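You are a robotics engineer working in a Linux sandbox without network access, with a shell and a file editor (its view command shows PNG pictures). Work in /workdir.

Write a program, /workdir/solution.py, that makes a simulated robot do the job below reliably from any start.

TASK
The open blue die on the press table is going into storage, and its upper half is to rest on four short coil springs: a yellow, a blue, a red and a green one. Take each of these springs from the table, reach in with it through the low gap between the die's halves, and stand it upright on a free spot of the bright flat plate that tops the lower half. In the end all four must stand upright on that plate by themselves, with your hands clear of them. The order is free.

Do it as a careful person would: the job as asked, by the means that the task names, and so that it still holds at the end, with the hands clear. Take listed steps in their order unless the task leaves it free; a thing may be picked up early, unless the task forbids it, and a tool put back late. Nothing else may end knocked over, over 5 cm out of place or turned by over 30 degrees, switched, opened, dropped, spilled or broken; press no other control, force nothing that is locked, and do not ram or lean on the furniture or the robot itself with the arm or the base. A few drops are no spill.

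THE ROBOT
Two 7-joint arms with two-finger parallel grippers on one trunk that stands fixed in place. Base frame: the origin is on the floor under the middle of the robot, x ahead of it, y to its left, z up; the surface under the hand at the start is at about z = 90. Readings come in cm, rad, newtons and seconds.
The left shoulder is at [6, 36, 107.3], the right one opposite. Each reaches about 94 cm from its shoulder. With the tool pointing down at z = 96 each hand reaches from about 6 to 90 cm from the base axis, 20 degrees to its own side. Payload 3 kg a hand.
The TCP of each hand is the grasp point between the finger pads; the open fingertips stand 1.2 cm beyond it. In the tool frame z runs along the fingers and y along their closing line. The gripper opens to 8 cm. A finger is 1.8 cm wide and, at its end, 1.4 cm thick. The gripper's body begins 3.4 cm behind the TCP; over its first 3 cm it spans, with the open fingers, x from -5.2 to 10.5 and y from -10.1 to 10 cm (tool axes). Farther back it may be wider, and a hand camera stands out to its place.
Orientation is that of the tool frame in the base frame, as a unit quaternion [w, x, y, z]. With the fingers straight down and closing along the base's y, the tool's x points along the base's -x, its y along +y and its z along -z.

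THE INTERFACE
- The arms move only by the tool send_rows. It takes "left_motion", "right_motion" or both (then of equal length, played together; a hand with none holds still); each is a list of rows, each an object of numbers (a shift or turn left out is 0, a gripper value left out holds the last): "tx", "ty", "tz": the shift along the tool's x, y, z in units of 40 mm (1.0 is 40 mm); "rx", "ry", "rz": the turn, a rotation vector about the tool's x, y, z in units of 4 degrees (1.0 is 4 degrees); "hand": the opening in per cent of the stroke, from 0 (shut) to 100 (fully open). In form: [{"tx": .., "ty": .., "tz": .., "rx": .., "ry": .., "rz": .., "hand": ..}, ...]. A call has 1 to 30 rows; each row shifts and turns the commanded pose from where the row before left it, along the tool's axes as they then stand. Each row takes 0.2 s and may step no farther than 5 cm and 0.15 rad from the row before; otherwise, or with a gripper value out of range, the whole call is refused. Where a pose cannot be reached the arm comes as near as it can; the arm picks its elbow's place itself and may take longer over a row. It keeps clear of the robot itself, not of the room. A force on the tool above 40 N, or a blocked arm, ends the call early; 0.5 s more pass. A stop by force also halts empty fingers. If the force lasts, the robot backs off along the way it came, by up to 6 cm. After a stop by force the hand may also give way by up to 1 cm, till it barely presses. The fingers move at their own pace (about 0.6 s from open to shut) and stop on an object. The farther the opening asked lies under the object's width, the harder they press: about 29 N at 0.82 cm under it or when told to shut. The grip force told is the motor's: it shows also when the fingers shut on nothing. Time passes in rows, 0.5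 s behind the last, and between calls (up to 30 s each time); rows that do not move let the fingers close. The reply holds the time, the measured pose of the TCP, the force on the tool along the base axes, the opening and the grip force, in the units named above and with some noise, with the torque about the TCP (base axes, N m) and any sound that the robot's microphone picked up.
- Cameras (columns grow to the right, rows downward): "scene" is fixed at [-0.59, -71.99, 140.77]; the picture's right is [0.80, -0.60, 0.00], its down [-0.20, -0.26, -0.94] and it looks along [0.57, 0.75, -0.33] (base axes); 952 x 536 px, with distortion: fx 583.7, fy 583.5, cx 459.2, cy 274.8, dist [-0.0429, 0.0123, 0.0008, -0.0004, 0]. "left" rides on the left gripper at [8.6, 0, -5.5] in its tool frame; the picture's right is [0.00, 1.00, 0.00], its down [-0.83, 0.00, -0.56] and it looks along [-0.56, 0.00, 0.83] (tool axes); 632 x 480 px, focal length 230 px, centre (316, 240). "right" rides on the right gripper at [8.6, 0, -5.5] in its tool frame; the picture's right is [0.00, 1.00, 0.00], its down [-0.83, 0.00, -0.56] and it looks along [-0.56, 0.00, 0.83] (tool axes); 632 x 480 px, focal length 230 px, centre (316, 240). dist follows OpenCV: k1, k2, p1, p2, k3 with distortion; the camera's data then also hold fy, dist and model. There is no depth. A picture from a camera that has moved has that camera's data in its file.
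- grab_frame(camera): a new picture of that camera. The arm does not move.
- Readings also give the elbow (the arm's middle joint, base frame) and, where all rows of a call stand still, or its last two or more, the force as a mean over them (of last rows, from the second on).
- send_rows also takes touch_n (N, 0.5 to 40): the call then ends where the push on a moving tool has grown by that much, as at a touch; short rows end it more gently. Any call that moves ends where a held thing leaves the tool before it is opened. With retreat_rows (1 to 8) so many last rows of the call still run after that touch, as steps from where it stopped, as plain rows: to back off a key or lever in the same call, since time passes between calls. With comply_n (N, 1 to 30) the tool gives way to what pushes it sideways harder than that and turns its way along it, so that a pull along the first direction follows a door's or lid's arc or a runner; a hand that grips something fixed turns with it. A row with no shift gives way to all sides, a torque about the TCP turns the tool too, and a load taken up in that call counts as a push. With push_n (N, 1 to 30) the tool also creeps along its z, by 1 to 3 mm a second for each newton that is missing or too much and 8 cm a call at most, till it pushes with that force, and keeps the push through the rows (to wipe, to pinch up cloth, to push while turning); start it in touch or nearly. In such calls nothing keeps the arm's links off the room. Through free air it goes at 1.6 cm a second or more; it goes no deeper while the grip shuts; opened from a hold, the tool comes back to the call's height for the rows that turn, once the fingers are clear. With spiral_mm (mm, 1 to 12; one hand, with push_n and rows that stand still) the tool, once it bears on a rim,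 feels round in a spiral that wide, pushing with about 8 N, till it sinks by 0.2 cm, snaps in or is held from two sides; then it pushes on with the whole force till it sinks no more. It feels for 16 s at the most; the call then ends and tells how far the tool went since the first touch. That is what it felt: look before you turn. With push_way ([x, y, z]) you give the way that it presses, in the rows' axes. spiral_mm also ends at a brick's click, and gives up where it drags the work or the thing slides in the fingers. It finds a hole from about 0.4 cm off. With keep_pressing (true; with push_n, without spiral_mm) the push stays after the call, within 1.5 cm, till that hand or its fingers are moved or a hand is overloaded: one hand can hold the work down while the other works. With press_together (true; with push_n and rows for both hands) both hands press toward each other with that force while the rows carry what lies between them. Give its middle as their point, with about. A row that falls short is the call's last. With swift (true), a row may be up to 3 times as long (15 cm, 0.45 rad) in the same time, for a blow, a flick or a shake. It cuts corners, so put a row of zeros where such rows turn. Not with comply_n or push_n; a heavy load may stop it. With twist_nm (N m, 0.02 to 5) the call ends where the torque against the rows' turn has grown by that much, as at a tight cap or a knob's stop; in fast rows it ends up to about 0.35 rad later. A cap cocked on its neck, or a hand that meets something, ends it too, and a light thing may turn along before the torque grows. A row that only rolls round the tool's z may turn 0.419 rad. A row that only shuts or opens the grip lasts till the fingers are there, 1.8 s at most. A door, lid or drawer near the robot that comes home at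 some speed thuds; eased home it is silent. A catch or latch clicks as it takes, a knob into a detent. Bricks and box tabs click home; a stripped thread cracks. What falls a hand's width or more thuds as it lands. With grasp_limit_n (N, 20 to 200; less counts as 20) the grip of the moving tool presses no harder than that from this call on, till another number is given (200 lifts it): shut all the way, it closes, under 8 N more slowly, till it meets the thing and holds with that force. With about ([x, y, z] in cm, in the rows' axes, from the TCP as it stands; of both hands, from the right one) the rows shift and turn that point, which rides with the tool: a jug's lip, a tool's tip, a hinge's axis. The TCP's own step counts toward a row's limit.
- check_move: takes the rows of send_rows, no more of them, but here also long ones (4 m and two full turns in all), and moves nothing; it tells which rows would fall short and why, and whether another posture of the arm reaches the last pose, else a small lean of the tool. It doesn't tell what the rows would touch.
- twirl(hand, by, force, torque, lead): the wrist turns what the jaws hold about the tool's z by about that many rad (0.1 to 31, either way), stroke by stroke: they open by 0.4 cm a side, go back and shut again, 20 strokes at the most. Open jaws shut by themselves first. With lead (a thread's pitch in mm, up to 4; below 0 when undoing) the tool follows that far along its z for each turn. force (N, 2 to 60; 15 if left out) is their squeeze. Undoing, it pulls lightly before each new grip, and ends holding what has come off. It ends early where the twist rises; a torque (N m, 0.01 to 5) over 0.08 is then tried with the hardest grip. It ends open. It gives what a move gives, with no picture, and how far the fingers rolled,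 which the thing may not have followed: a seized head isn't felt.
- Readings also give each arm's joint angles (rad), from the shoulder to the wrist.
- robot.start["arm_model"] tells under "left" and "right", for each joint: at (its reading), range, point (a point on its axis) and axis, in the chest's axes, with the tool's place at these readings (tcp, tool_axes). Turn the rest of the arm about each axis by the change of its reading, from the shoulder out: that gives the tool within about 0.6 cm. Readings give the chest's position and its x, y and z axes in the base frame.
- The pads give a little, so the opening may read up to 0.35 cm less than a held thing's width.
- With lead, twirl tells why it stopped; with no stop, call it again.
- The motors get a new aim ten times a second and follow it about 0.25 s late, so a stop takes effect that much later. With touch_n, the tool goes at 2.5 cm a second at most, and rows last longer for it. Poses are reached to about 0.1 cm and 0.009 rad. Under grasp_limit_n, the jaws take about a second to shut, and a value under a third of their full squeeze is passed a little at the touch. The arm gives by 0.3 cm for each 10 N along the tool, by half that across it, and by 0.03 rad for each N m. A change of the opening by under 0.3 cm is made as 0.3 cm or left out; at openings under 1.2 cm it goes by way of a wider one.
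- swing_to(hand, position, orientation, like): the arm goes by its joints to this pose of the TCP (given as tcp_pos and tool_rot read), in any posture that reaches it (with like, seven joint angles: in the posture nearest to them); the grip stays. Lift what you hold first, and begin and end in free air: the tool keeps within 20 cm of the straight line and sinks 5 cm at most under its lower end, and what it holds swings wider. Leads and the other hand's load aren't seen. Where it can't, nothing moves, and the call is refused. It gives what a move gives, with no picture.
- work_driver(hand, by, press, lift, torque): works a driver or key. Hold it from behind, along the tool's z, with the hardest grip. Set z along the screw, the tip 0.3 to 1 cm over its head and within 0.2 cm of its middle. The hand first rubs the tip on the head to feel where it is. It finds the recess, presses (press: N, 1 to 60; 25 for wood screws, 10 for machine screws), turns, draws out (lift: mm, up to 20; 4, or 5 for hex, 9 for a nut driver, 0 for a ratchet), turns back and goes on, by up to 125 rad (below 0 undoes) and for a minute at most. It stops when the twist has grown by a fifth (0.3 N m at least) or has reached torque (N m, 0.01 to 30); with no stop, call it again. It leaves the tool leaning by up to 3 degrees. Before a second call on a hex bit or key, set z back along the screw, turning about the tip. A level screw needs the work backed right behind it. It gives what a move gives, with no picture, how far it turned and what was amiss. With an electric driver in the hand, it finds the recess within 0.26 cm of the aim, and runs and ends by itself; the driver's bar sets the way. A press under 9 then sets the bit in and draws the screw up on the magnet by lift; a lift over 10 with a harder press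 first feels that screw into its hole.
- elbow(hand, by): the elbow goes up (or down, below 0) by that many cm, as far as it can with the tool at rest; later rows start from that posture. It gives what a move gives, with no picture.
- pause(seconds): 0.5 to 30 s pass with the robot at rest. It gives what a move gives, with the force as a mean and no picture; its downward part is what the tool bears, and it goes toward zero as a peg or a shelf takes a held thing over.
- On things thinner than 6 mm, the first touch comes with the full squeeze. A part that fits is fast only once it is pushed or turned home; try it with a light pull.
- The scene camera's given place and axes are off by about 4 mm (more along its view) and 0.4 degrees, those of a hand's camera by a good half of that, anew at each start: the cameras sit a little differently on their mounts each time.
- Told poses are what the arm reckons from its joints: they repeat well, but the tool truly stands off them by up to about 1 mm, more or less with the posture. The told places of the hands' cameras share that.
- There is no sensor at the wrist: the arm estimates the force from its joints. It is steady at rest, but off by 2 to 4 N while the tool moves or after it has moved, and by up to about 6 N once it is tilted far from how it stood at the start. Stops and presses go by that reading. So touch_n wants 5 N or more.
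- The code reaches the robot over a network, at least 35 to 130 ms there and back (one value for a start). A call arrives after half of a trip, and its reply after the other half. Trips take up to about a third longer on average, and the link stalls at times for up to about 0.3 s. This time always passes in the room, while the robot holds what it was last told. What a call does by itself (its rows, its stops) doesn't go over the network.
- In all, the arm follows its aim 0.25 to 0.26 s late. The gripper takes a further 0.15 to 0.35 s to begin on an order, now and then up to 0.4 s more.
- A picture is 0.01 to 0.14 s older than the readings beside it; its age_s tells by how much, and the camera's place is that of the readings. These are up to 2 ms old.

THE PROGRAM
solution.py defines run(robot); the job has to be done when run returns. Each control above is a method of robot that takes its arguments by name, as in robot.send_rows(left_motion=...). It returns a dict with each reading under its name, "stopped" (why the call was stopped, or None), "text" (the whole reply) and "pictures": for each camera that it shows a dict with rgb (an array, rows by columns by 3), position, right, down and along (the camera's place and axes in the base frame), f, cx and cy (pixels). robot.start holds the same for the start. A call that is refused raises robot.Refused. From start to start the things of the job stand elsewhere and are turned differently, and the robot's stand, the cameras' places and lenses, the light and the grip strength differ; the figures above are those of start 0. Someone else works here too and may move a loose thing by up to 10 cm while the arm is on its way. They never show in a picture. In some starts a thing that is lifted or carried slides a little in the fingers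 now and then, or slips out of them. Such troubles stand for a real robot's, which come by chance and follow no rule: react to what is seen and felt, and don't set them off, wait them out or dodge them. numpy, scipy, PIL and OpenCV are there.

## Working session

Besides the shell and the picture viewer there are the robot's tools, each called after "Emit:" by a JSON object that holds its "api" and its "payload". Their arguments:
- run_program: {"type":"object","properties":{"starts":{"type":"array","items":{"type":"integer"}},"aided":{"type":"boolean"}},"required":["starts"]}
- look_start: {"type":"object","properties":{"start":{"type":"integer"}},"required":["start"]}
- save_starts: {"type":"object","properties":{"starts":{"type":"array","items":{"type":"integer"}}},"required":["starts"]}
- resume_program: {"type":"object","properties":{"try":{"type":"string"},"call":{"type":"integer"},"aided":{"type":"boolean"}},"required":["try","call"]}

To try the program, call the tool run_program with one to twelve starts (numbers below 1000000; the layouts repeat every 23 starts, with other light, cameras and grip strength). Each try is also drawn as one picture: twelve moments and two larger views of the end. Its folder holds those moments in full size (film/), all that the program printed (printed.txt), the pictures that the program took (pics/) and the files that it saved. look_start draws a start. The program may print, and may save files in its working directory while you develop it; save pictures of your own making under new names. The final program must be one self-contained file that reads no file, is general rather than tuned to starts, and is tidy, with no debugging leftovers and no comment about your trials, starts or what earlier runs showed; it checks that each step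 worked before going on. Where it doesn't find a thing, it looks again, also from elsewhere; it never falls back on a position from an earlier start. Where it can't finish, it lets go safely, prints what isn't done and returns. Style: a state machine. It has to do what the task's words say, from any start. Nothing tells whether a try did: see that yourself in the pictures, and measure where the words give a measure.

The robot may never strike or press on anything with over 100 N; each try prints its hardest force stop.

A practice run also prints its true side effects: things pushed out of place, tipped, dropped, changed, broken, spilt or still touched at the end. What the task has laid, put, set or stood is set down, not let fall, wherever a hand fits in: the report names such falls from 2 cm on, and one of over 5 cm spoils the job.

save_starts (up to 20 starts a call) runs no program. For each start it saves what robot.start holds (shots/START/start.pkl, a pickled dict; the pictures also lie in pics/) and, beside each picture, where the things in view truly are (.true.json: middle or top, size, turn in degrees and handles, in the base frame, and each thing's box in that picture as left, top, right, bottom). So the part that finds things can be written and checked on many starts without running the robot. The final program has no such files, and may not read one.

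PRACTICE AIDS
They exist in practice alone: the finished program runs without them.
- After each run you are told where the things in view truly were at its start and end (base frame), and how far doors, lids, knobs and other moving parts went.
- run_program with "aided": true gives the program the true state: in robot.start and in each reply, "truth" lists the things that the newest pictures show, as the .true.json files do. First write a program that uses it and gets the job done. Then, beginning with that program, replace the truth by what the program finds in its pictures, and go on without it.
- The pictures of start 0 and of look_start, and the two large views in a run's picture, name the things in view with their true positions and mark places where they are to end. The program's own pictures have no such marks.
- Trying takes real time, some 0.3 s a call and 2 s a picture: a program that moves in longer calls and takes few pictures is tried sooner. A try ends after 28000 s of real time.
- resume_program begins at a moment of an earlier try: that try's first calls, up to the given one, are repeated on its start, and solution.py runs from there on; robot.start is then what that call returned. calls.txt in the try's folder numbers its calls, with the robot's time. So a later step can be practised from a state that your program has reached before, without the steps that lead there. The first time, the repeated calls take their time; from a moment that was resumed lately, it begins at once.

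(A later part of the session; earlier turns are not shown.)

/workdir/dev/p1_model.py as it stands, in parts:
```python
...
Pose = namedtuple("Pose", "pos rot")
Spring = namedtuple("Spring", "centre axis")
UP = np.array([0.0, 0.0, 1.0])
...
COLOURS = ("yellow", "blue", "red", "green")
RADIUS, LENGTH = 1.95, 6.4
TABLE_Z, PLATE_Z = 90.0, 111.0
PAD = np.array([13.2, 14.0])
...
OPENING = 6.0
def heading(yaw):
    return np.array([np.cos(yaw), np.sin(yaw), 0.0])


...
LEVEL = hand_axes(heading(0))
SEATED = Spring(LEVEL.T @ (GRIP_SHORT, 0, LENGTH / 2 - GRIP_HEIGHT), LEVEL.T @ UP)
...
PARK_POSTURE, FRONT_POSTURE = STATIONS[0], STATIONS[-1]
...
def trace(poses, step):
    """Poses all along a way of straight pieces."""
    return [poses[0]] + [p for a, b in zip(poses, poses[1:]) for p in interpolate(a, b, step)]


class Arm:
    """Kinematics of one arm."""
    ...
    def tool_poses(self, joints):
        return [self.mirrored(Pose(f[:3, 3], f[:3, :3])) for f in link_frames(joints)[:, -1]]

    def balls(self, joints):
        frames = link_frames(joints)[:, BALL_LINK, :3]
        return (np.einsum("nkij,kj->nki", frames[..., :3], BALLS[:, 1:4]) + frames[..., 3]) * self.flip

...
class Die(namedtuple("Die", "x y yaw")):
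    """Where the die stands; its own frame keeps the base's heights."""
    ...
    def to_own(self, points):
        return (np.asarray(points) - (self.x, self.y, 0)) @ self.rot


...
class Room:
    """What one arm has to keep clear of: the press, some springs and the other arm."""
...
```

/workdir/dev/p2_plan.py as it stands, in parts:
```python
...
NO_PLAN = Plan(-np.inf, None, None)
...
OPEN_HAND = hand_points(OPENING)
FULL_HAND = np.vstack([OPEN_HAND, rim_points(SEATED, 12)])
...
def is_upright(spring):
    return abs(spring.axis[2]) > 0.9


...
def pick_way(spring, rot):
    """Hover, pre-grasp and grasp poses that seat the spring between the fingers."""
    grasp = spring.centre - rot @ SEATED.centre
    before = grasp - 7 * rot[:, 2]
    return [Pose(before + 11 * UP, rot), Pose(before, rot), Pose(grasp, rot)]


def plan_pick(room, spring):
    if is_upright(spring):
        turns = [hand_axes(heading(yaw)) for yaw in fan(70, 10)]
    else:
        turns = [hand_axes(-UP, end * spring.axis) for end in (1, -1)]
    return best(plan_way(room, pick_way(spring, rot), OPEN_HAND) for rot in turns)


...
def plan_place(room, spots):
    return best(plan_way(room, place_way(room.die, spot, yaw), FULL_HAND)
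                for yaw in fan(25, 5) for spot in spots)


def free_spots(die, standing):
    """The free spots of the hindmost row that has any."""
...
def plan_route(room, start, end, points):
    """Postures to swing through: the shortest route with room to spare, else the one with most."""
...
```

```bash
cd /workdir; cat > dev/p4_job.py <<'E'


# ---------------------------------------------------------------- the robot

class Trouble(Exception):
    """A step went wrong; the job goes on from a fresh look."""


def rotation_of(quaternion):
    return Rotation.from_quat(np.roll(quaternion, -1)).as_matrix()


def rows_between(start, poses):
    """The rows of send_rows that lead through the poses."""
    rows = []
    for a, b in zip([start] + poses, poses):
        shift = a.rot.T @ (b.pos - a.pos) / 4
        turn = Rotation.from_matrix(a.rot.T @ b.rot).as_rotvec(degrees=True) / 4
        rows.append(dict(zip(("tx", "ty", "tz", "rx", "ry", "rz"), np.r_[shift, turn].tolist())))
    return rows


class Hand:
    """One arm of the robot with its gripper and camera."""

    def __init__(self, robot, side):
        self.robot, self.side, self.arm = robot, side, Arm(side)
        self.readings = robot.start

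    def read(self, name):
        return np.array(self.readings[f"{self.side}_{name}"])

    @property
    def pose(self):
        return Pose(self.read("tcp_pos"), rotation_of(self.read("tool_rot")))

    @property
    def joints(self):
        return self.read("joint angles")

    @property
    def width(self):
        return float(self.read("gripper_width"))

    def send(self, rows, **options):
        self.readings = self.robot.send_rows(**{f"{self.side}_motion": rows}, **options)
        return self.readings["stopped"]

    def slide(self, poses, step=2.0, **options):
        """Moves along straight pieces; tells why it was stopped, if it was."""
        rows = rows_between(self.pose, trace([self.pose] + list(poses), step)[1:])
        for first in range(0, len(rows), 30):
            stopped = self.send(rows[first:first + 30], **options)
            if stopped:
                return stopped
        return None

    def go(self, *poses, **options):
        """Moves along straight pieces and makes sure of having arrived."""
        stopped = self.slide(poses, **options)
        if stopped or np.linalg.norm(self.pose.pos - poses[-1].pos) > 0.6:
            raise Trouble(f"the {self.side} hand did not arrive ({stopped or 'out of reach'})")

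    def swing(self, joints):
        pos, rot = self.arm.tool_poses(joints[None])[0]
        self.readings = self.robot.swing_to(
            hand=self.side, position=pos.tolist(), like=joints.tolist(),
            orientation=np.roll(Rotation.from_matrix(rot).as_quat(), 1).tolist())
        if self.readings["stopped"] or np.linalg.norm(self.pose.pos - pos) > 1:
            raise Trouble(f"the {self.side} arm did not finish its swing")

    def open_to(self, width):
        self.send([{"hand": 100 * width / 8}])

    def look(self):
        picture = self.robot.grab_frame(camera=self.side)["pictures"][self.side]
        return View(picture, self.pose, self.width)


# ---------------------------------------------------------------- the job

def lifted(pose, height):
    return Pose(pose.pos + height * UP, pose.rot)


class Job:
    """The state machine: each state is a method that returns the next state."""

    def __init__(self, robot):
        self.robot = robot
        self.hands = [Hand(robot, side) for side in ("right", "left")]
        self.hand = None      # the hand at work; the other one is parked
        self.die = None
        self.springs = {}     # colour: where the spring was last seen, while not held
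        self.colour = None    # of the spring being worked on
        self.pick = self.place = NO_PLAN
        self.tries = dict.fromkeys(COLOURS, 0)

    # ---- what is known

    def is_placed(self, colour):
        spring = self.springs.get(colour)
        return (spring is not None and is_upright(spring) and abs(spring.centre[2] - PLATE_Z - LENGTH / 2) < 1
                and (np.abs(self.die.to_own(spring.centre)[:2]) < PAD - 1).all())

    def room(self, hand, without=None):
        other = self.hands[hand is self.hands[0]]
        springs = [spring for colour, spring in self.springs.items() if colour != without]
        return Room(hand.arm, self.die, springs, other.arm.balls(PARK_POSTURE[None])[0])

    def plan_placing(self, hand):
        standing = [self.springs[colour] for colour in COLOURS if self.is_placed(colour)]
        return plan_place(self.room(hand, self.colour), free_spots(self.die, standing))

    def note(self, view, colours=COLOURS):
        """Updates the springs' places from a picture; tells which it shows."""
        seen = {colour: find_spring(view, colour, self.die) for colour in colours}
        seen = {colour: spring for colour, spring in seen.items() if spring is not None}
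        self.springs.update(seen)
        return seen

    # ---- moves through free air

    def travel(self, hand, posture, points=OPEN_HAND):
        quality, route = plan_route(self.room(hand), hand.joints, posture, points)
        if quality < 0:
            raise Trouble("no free way for the arm")
        for joints in route:
            if np.abs(joints - hand.joints).max() > 0.03:
                hand.swing(joints)

    def employ(self, hand):
        if self.hand not in (None, hand):
            self.travel(self.hand, PARK_POSTURE)
        self.hand = hand

    # ---- states

    def start(self):
        views = [View(self.robot.start["pictures"][hand.side], hand.pose, hand.width) for hand in self.hands]
        self.die = find_die(views)
        for view in views:
            self.note(view)
        for hand in self.hands:
            hand.go(hand.arm.tool_poses(PARK_POSTURE[None])[0], step=3)
            hand.open_to(OPENING)
        return self.choose

    def survey(self):
        self.travel(self.hand, FRONT_POSTURE)
        self.hand.open_to(OPENING)
        self.note(self.hand.look())
        return self.choose

    def choose(self):
        wanted = [colour for colour in COLOURS
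                  if colour in self.springs and not self.is_placed(colour) and self.tries[colour] < 5]
        if not wanted:
            return self.inspect
        self.colour = None
        options = []
        for hand in self.hands:
            place = self.plan_placing(hand)
            for colour in wanted:
                pick = plan_pick(self.room(hand, colour), self.springs[colour])
                quality = min(pick.quality, place.quality) + 0.1 * pick.quality
                if quality > 0:
                    options.append((quality + 0.1 * (hand is self.hand), hand, colour, pick))
        if not options:
            print("No hand can reach", wanted)
            return self.inspect
        _, hand, self.colour, self.pick = max(options, key=lambda option: option[0])
        self.tries[self.colour] += 1
        self.employ(hand)
        return self.approach

    def approach(self):
        hand, colour = self.hand, self.colour
        planned = self.springs[colour]
        rot = self.pick.way[0].rot
        self.travel(hand, self.pick.posture)
        for stage in (1, 2, None):
            seen = self.note(hand.look())
            if colour not in seen or np.linalg.norm(seen[colour].centre - planned.centre) > 1:
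                print(f"The {colour} spring is not where it was.")
                hand.go(*self.pick.way[(stage or 3) - 2::-1] if stage != 1 else self.pick.way[:1])
                return self.choose if colour in seen else self.survey
            if stage:
                hand.go(pick_way(seen[colour], rot)[stage], step=1.5)
        return self.grip

    def grip(self):
        hand = self.hand
        hand.open_to(0)
        hand.look()
        if not 3.2 < hand.width < 4.1:
            hand.open_to(OPENING)
            hand.go(*self.pick.way[1::-1])
            raise Trouble("missed the spring")
        del self.springs[self.colour]
        return self.lift

    def check(self):
        held = held_spring(self.hand.look(), self.colour)
        if held is None or self.hand.width < 3.2:
            raise Trouble("lost the spring")
        return held

    def lift(self):
        hand = self.hand
        stopped = hand.slide([lifted(hand.pose, 3), self.pick.way[0]])
        self.check()
        return self.carry

    def carry(self):
        self.place = self.plan_placing(self.hand)
        self.travel(self.hand, self.place.posture, FULL_HAND)
        self.check()
        return self.enter

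    def enter(self):
        hand, way = self.hand, self.place.way
        hand.slide([way[1]], touch_n=10)
        try:
            self.check()
            hand.slide(way[2:], touch_n=8)
            self.check()
        except Trouble:
            hand.go(*[p for p in way[::-1] if p.pos[0] < hand.pose.pos[0] + 0.3])
            raise
        return self.set_down

    def set_down(self):
        hand, way = self.hand, self.place.way
        hand.slide([lifted(way[-1], -1.6)], step=0.12, touch_n=5)
        hand.look()
        hand.open_to(OPENING)
        hand.go(*way[::-1])
        self.note(hand.look())
        return self.choose

    def inspect(self):
        self.travel(self.hand, FRONT_POSTURE)
        self.note(self.hand.look())
        return None

    def run(self):
        state = self.start
        for _ in range(200):
            try:
                state = state()
            except (Trouble, self.robot.Refused) as trouble:
                print(f"Trouble: {trouble}")
                state = self.survey
            if state is None:
                break
        print("Not done:", [colour for colour in COLOURS if not self.is_placed(colour)])


def run(robot):
    Job(robot).run()
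E
cat > dev/p3_aided.py <<'E'


class View:
    def __init__(self, picture, pose, width):
        self.picture, self.pose, self.width = picture, pose, width
        self.truth = picture.get("truth") or TRUTH0[0]


TRUTH0 = [None]
KNOWN = {}


def true_springs(truth):
    """colour -> truth entry, by nearest earlier place"""
    from scipy.optimize import linear_sum_assignment
    ts = [t for t in truth if t["name"] == "short die spring"]
    if not KNOWN:
        for c, t in zip(COLOURS, sorted(ts, key=lambda t: -t["centre"][1])):
            KNOWN[c] = np.array(t["centre"])
    if not ts:
        return {}
    cost = np.array([[min(np.linalg.norm(KNOWN[c] - t["centre"]), 15) ** 0.5 for t in ts] for c in COLOURS])
    if HELD[0]:
        cost[COLOURS.index(HELD[0])] = np.minimum(cost[COLOURS.index(HELD[0])], 2)
    out = {}
    for i, j in zip(*linear_sum_assignment(cost)):
        out[COLOURS[i]] = ts[j]
        KNOWN[COLOURS[i]] = np.array(ts[j]["centre"])
    return out


HELD = [None]


def find_die(views):
    t = [t for t in views[0].truth if t["name"] == "die nest"][0]
    return Die(t["top"][0], t["top"][1], 0.0)


def find_spring(view, colour, die):
    t = true_springs(view.truth).get(colour)
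    if t is None:
        return None
    if t["tilt"] > 20 and t["tilt"] < 160:
        print("LYING", t)
        return Spring(np.array(t["centre"]), heading(np.radians(t["yaw"])))
    return Spring(np.array(t["centre"]), UP)


def held_spring(view, colour):
    t = true_springs(view.truth).get(colour)
    if t is None or np.linalg.norm(view.pose.pos - t["centre"]) > 4:
        return None
    return Spring(view.pose.rot.T @ (t["centre"] - view.pose.pos), SEATED.axis)
E
cat > dev/shim.py <<'E'


# ---- development logging
import pickle as _pk
np.set_printoptions(precision=2, suppress=True, linewidth=220)
_LOG = []
_JOB = [None]


class _Spy:
    def __init__(self, robot):
        self._r = robot
        self.start = robot.start
        self.Refused = robot.Refused
        self.n = 0

    def __getattr__(self, name):
        def call(**kw):
            r = getattr(self._r, name)(**kw)
            self.n += 1
            job = _JOB[0]
            if name == "grab_frame":
                cam = kw["camera"]
                p = r["pictures"][cam]
                p["truth"] = r.get("truth")
                hand = [h for h in job.hands if h.side == cam]
                hand = hand[0] if hand else job.hands[0]
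                rec = dict(n=self.n, state=job._state, colour=job.colour, side=cam, pos=hand.pose.pos, rot=hand.pose.rot, width=hand.width, truth=r.get("truth"),
                           pic={k: v for k, v in p.items() if k not in ("rgb", "truth")}, png=cv2.imencode(".png", p["rgb"][..., ::-1])[1].tobytes())
                _LOG.append(rec)
                s = ""
                for t in r.get("truth") or []:
                    if t["name"] == "short die spring":
                        d = np.array(t["centre"]) - hand.pose.pos
                        s += " | %s t%d" % (np.array(t["centre"]), t["tilt"])
                        if np.linalg.norm(d) < 5:
                            s += " IN%s" % (LEVEL @ (hand.pose.rot.T @ d))
                print("   %3d look %s%s" % (self.n, cam, s))
            else:
                side = kw.get("hand") or ("left" if "left_motion" in kw else "right")
                R = rotation_of(r[side + "_tool_rot"])
                print("   %3d %-9s %s t=%.1f %s yaw %.0f pitch %.1f q %s w %.2f F %s %s" % (
                    self.n, name, side[0], r["t"], np.array(r[side + "_tcp_pos"]), np.degrees(np.arctan2(R[1, 2], R[0, 2])), -np.degrees(np.arcsin(R[2, 2])),
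                    np.array(r[side + "_joint angles"]), r[side + "_gripper_width"], np.array(r[side + "_ft_force"]), r["stopped"] or ""),
                    ("LIKE-OFF %.2f" % np.abs(np.array(r[side + "_joint angles"]) - kw["like"]).max()) if name == "swing_to" and np.abs(np.array(r[side + "_joint angles"]) - kw["like"]).max() > 0.15 else "",
                    " ".join(l for l in r["text"].split("\n") if "sound" in l or "heard" in l or "short" in l and "spring" not in l))
            return r
        return call


def run(robot):
    if "TRUTH0" in globals():
        TRUTH0[0] = robot.start.get("truth")
    job = _JOB[0] = Job(_Spy(robot))
    job._state = None
    for name in STATE_NAMES if "STATE_NAMES" in globals() else "start survey choose approach grip lift carry enter set_down inspect".split():
        def wrap(f, name=name):
            def g():
                job._state = name
                if "HELD" in globals():
                    HELD[0] = job.colour if name in ("lift", "carry", "enter", "set_down") else None
                print("==", name, job.colour)
                return f()
            return g
        setattr(job, name, wrap(getattr(job, name)))
    try:
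        job.run()
    finally:
        _pk.dump(dict(log=_LOG, truth=robot.start.get("truth")), open("log.pkl", "wb"))
E
cat dev/p1_model.py dev/p2_plan.py dev/p3_aided.py dev/p4_job.py dev/shim.py > solution.py; python3 -c "import solution"
```

```text
(no output)
```

Emit:
{"api": "run_program", "payload": {"starts": [0,1], "aided": true}}

```text
start 0: the program ran to its end; ended at 187 s after 130 calls; force stops 4, the hardest at 59 N; side effects: spring tipped; short die spring was let fall 4 cm into its place; picture: runs/005_start0/film.png
truly, at the start (base frame, cm): short die spring middle [43.9, 21.8, 93.2], turned 24.0 degrees; die nest top [83.0, 3.0, 111.0], turned -90.0 degrees; short die spring middle [44.3, -29.2, 93.2], turned -148.0 degrees; short die spring middle [42.7, 7.5, 93.2], turned 71.0 degrees; short die spring middle [44.3, -11.0, 93.2], turned 127.0 degrees; die lifter pad middle [83.0, 3.0, 110.4], slid to -0.0 (shut 0.0, open 5.2)
truly, at the end (base frame, cm): short die spring middle [75.1, -4.1, 114.2], turned 0.0 degrees; die nest top [83.0, 3.0, 111.0], turned -90.0 degrees; short die spring middle [75.1, 10.1, 114.2], turned -97.0 degrees; short die spring middle [39.9, 2.3, 91.8], turned 22.0 degrees; short die spring middle [78.7, 3.0, 114.2], turned 137.0 degrees
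truly, parts that move: die lifter pad slides from 0 (shut) to 52 (open) mm: -0 at the start, -0 to -0 on the way, -0 at the end
6 -1.3 ] w 6.03 F [-0.5  3.7  0.1]   
   121 look right | [ 75.1  -4.1 114.2] t0 | [ 75.1  10.1 114.2] t0 | [40.4  2.4 91.8] t90 | [ 78.7   3.  114.2] t0
LYING {'name': 'short die spring', 'centre': [40.4, 2.4, 91.8], 'size': [3.9, 3.9, 6.4], 'yaw': 22.0, 'tilt': 90, 'foot_top_z': [89.3, 94.3]}
== choose blue
== approach blue
   122 swing_to  r t=180.0 [ 43.62   3.74 109.25] yaw -158 pitch 59.9 q [-0.22  1.32  1.82  1.49 -0.84  2.1  -2.  ] w 6.03 F [ 0.8  1.3 -1.2]   
   123 look right | [ 75.1  -4.1 114.2] t0 | [ 75.1  10.1 114.2] t0 | [40.4  2.4 91.8] t90 | [ 78.7   3.  114.2] t0
LYING {'name': 'short die spring', 'centre': [40.4, 2.4, 91.8], 'size': [3.9, 3.9, 6.4], 'yaw': 22.0, 'tilt': 90, 'foot_top_z': [89.3, 94.3]}
   124 send_rows r t=182.2 [43.65  3.66 98.19] yaw -158 pitch 60.0 q [-0.29  1.44  1.7   1.66 -0.95  1.94 -2.02] w 6.03 F [-0.2  0.6 -0.7]   
   125 look right | [ 75.1  -4.1 114.2] t0 | [ 75.1  10.1 114.2] t0 | [40.4  2.4 91.8] t90 | [ 78.7   3.  114.2] t0
LYING {'name': 'short die spring', 'centre': [40.4, 2.4, 91.8], 'size': [3.9, 3.9, 6.4], 'yaw': 22.0, 'tilt': 90, 'foot_top_z': [89.3, 94.3]}
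   126 send_rows r t=184.0 [41.48  2.74 94.6 ] yaw -158 pitch 60.2 q [-0.35  1.42  1.62  1.79 -0.95  1.83 -2.01] w 6.03 F [ 1.   0.3 -2.4] stopped in row 5 (right hand): the force on the tool passed its limit at 54 N (the readings are from after the stop); the commanded pose is now the measured one  
Trouble: the right hand did not arrive (stopped in row 5 (right hand): the force on the tool passed its limit at 54 N (the readings are from after the stop); the commanded pose is now the measured one)
== survey blue
   127 swing_to  r t=185.8 [ 35.06   3.9  121.87] yaw 0 pitch 30.1 q [-0.67  0.83  2.26  2.33 -1.61  1.76 -1.3 ] w 6.03 F [ 0.1  2.4 -0.8]   
   128 send_rows r t=186.6 [ 35.07   3.9  121.87] yaw 0 pitch 30.1 q [-0.67  0.83  2.26  2.33 -1.61  1.76 -1.3 ] w 6.03 F [ 0.   2.8 -0.7]   
   129 look right | [ 75.1  -4.1 114.2] t0 | [ 75.1  10.1 114.2] t0 | [39.9  2.3 91.8] t90 | [ 78.7   3.  114.2] t0
LYING {'name': 'short die spring', 'centre': [39.9, 2.3, 91.8], 'size': [3.9, 3.9, 6.4], 'yaw': 22.0, 'tilt': 90, 'foot_top_z': [89.3, 94.3]}
== choose blue
== inspect blue
   130 look right | [ 75.1  -4.1 114.2] t0 | [ 75.1  10.1 114.2] t0 | [39.9  2.3 91.8] t90 | [ 78.7   3.  114.2] t0
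LYING {'name': 'short die spring', 'centre': [39.9, 2.3, 91.8], 'size': [3.9, 3.9, 6.4], 'yaw': 22.0, 'tilt': 90, 'foot_top_z': [89.3, 94.3]}
Not done: ['blue']

start 1: the program ran to its end; ended at 166 s after 97 calls; force stops 0; side effects: none; picture: runs/005_start1/film.png
truly, at the start (base frame, cm): short die spring middle [43.0, 17.8, 93.2], turned -85.0 degrees; die nest top [83.0, -2.0, 111.0], turned -90.0 degrees; short die spring middle [41.5, -16.1, 93.2], turned -73.0 degrees; short die spring middle [42.2, 0.3, 93.2], turned -24.0 degrees; short die spring middle [43.0, -8.6, 93.2], turned -90.0 degrees
truly, at the end (base frame, cm): short die spring middle [78.6, -2.0, 114.2], turned -96.0 degrees; short die spring middle [75.2, 5.0, 114.2], turned -53.0 degrees; short die spring middle [75.1, -9.0, 114.2], turned -39.0 degrees; short die spring middle [72.8, -1.9, 114.2], turned -67.0 degrees
truly, parts that move: die lifter pad slides from 0 (shut) to 52 (open) mm: -0 at the start, -0 to -0 on the way, -0 at the end
2 -0.6 ] w 3.58 F [ 0.6  0.5 -3.1]   
    82 look right | [ 78.6  -2.  114.2] t0 | [ 75.2   5.  114.2] t0 | [ 75.1  -9.  114.2] t0 | [43.2 -8.7 93.2] t0 IN[0.6  0.02 0.  ]
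== lift red
    83 send_rows r t=145.0 [ 37.38  -5.39 107.73] yaw -30 pitch 29.8 q [-0.72  0.64  2.04  2.46 -1.4   1.84 -0.8 ] w 3.58 F [-1.1 -1.7 -4.7]   
    84 look right | [ 78.6  -2.  114.2] t0 | [ 75.2   5.  114.2] t0 | [ 75.1  -9.  114.2] t0 | [ 37.9  -5.6 107.7] t1 IN[ 0.56  0.08 -0.03]
== carry red
    85 swing_to  r t=146.9 [ 53.01  -1.97 118.53] yaw -0 pitch 29.9 q [-0.87  0.94  2.01  2.28 -1.89  1.45 -1.49] w 3.58 F [-3.2 -1.9 -1.9]   
    86 look right | [ 78.6  -2.  114.2] t0 | [ 75.2   5.  114.2] t0 | [ 75.1  -9.  114.2] t0 | [ 53.6  -1.9 118.6] t1 IN[0.59 0.07 0.07]
== enter red
    87 send_rows r t=153.2 [ 66.97  -2.04 116.95] yaw -0 pitch 29.9 q [-0.68  0.98  1.71  1.95 -2.03  1.27 -1.64] w 3.58 F [-1.6 -1.1 -3.6]   
    88 look right | [ 78.6  -2.  114.2] t0 | [ 75.2   5.  114.2] t0 | [ 75.1  -9.  114.2] t0 | [ 67.6  -2.  117. ] t0 IN[0.63 0.04 0.05]
    89 send_rows r t=156.5 [ 72.33  -1.96 115.08] yaw 0 pitch 30.3 q [-0.58  1.03  1.6   1.79 -2.07  1.2  -1.69] w 3.58 F [-2.9 -3.3 -6.5]   
    90 look right | [ 78.6  -2.  114.2] t0 | [ 75.2   5.  114.2] t0 | [ 75.1  -9.  114.2] t0 | [ 72.9  -1.9 115.1] t0 IN[0.57 0.06 0.02]
== set_down red
    91 send_rows r t=159.4 [ 72.18  -1.94 114.21] yaw -0 pitch 30.3 q [-0.58  1.04  1.6   1.8  -2.09  1.2  -1.67] w 3.58 F [-1.6 -1.7 -3.7] stopped in row 11 (right hand): the force on the tool changed by as much as was asked; the commanded pose now lies on the row's line, as far along as the tool got  
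    92 look right | [ 78.6  -2.  114.2] t0 | [ 75.2   5.  114.2] t0 | [ 75.1  -9.  114.2] t0 | [ 72.8  -1.9 114.2] t0 IN[ 0.62  0.04 -0.01]
    93 send_rows r t=160.7 [ 72.2   -1.96 114.21] yaw -0 pitch 30.3 q [-0.58  1.04  1.59  1.8  -2.09  1.2  -1.67] w 5.98 F [-1.1 -1.9 -3.2]   
    94 send_rows r t=164.1 [ 53.03  -2.15 118.39] yaw 1 pitch 29.6 q [-0.89  0.93  2.01  2.29 -1.89  1.42 -1.49] w 5.98 F [ 0.9 -1.9 -0.1]   
    95 look right | [ 78.6  -2.  114.2] t0 | [ 75.2   5.  114.2] t0 | [ 75.1  -9.  114.2] t0 | [ 72.8  -1.9 114.2] t0
== choose red
== inspect red
    96 swing_to  r t=165.6 [ 35.16   3.92 121.82] yaw -0 pitch 29.9 q [-0.67  0.83  2.25  2.33 -1.61  1.76 -1.3 ] w 5.98 F [-3.1 -1.8 -2.3]   
    97 look right | [ 78.6  -2.  114.2] t0 | [ 75.2   5.  114.2] t0 | [ 75.1  -9.  114.2] t0 | [ 72.8  -1.9 114.2] t0
Not done: []
```

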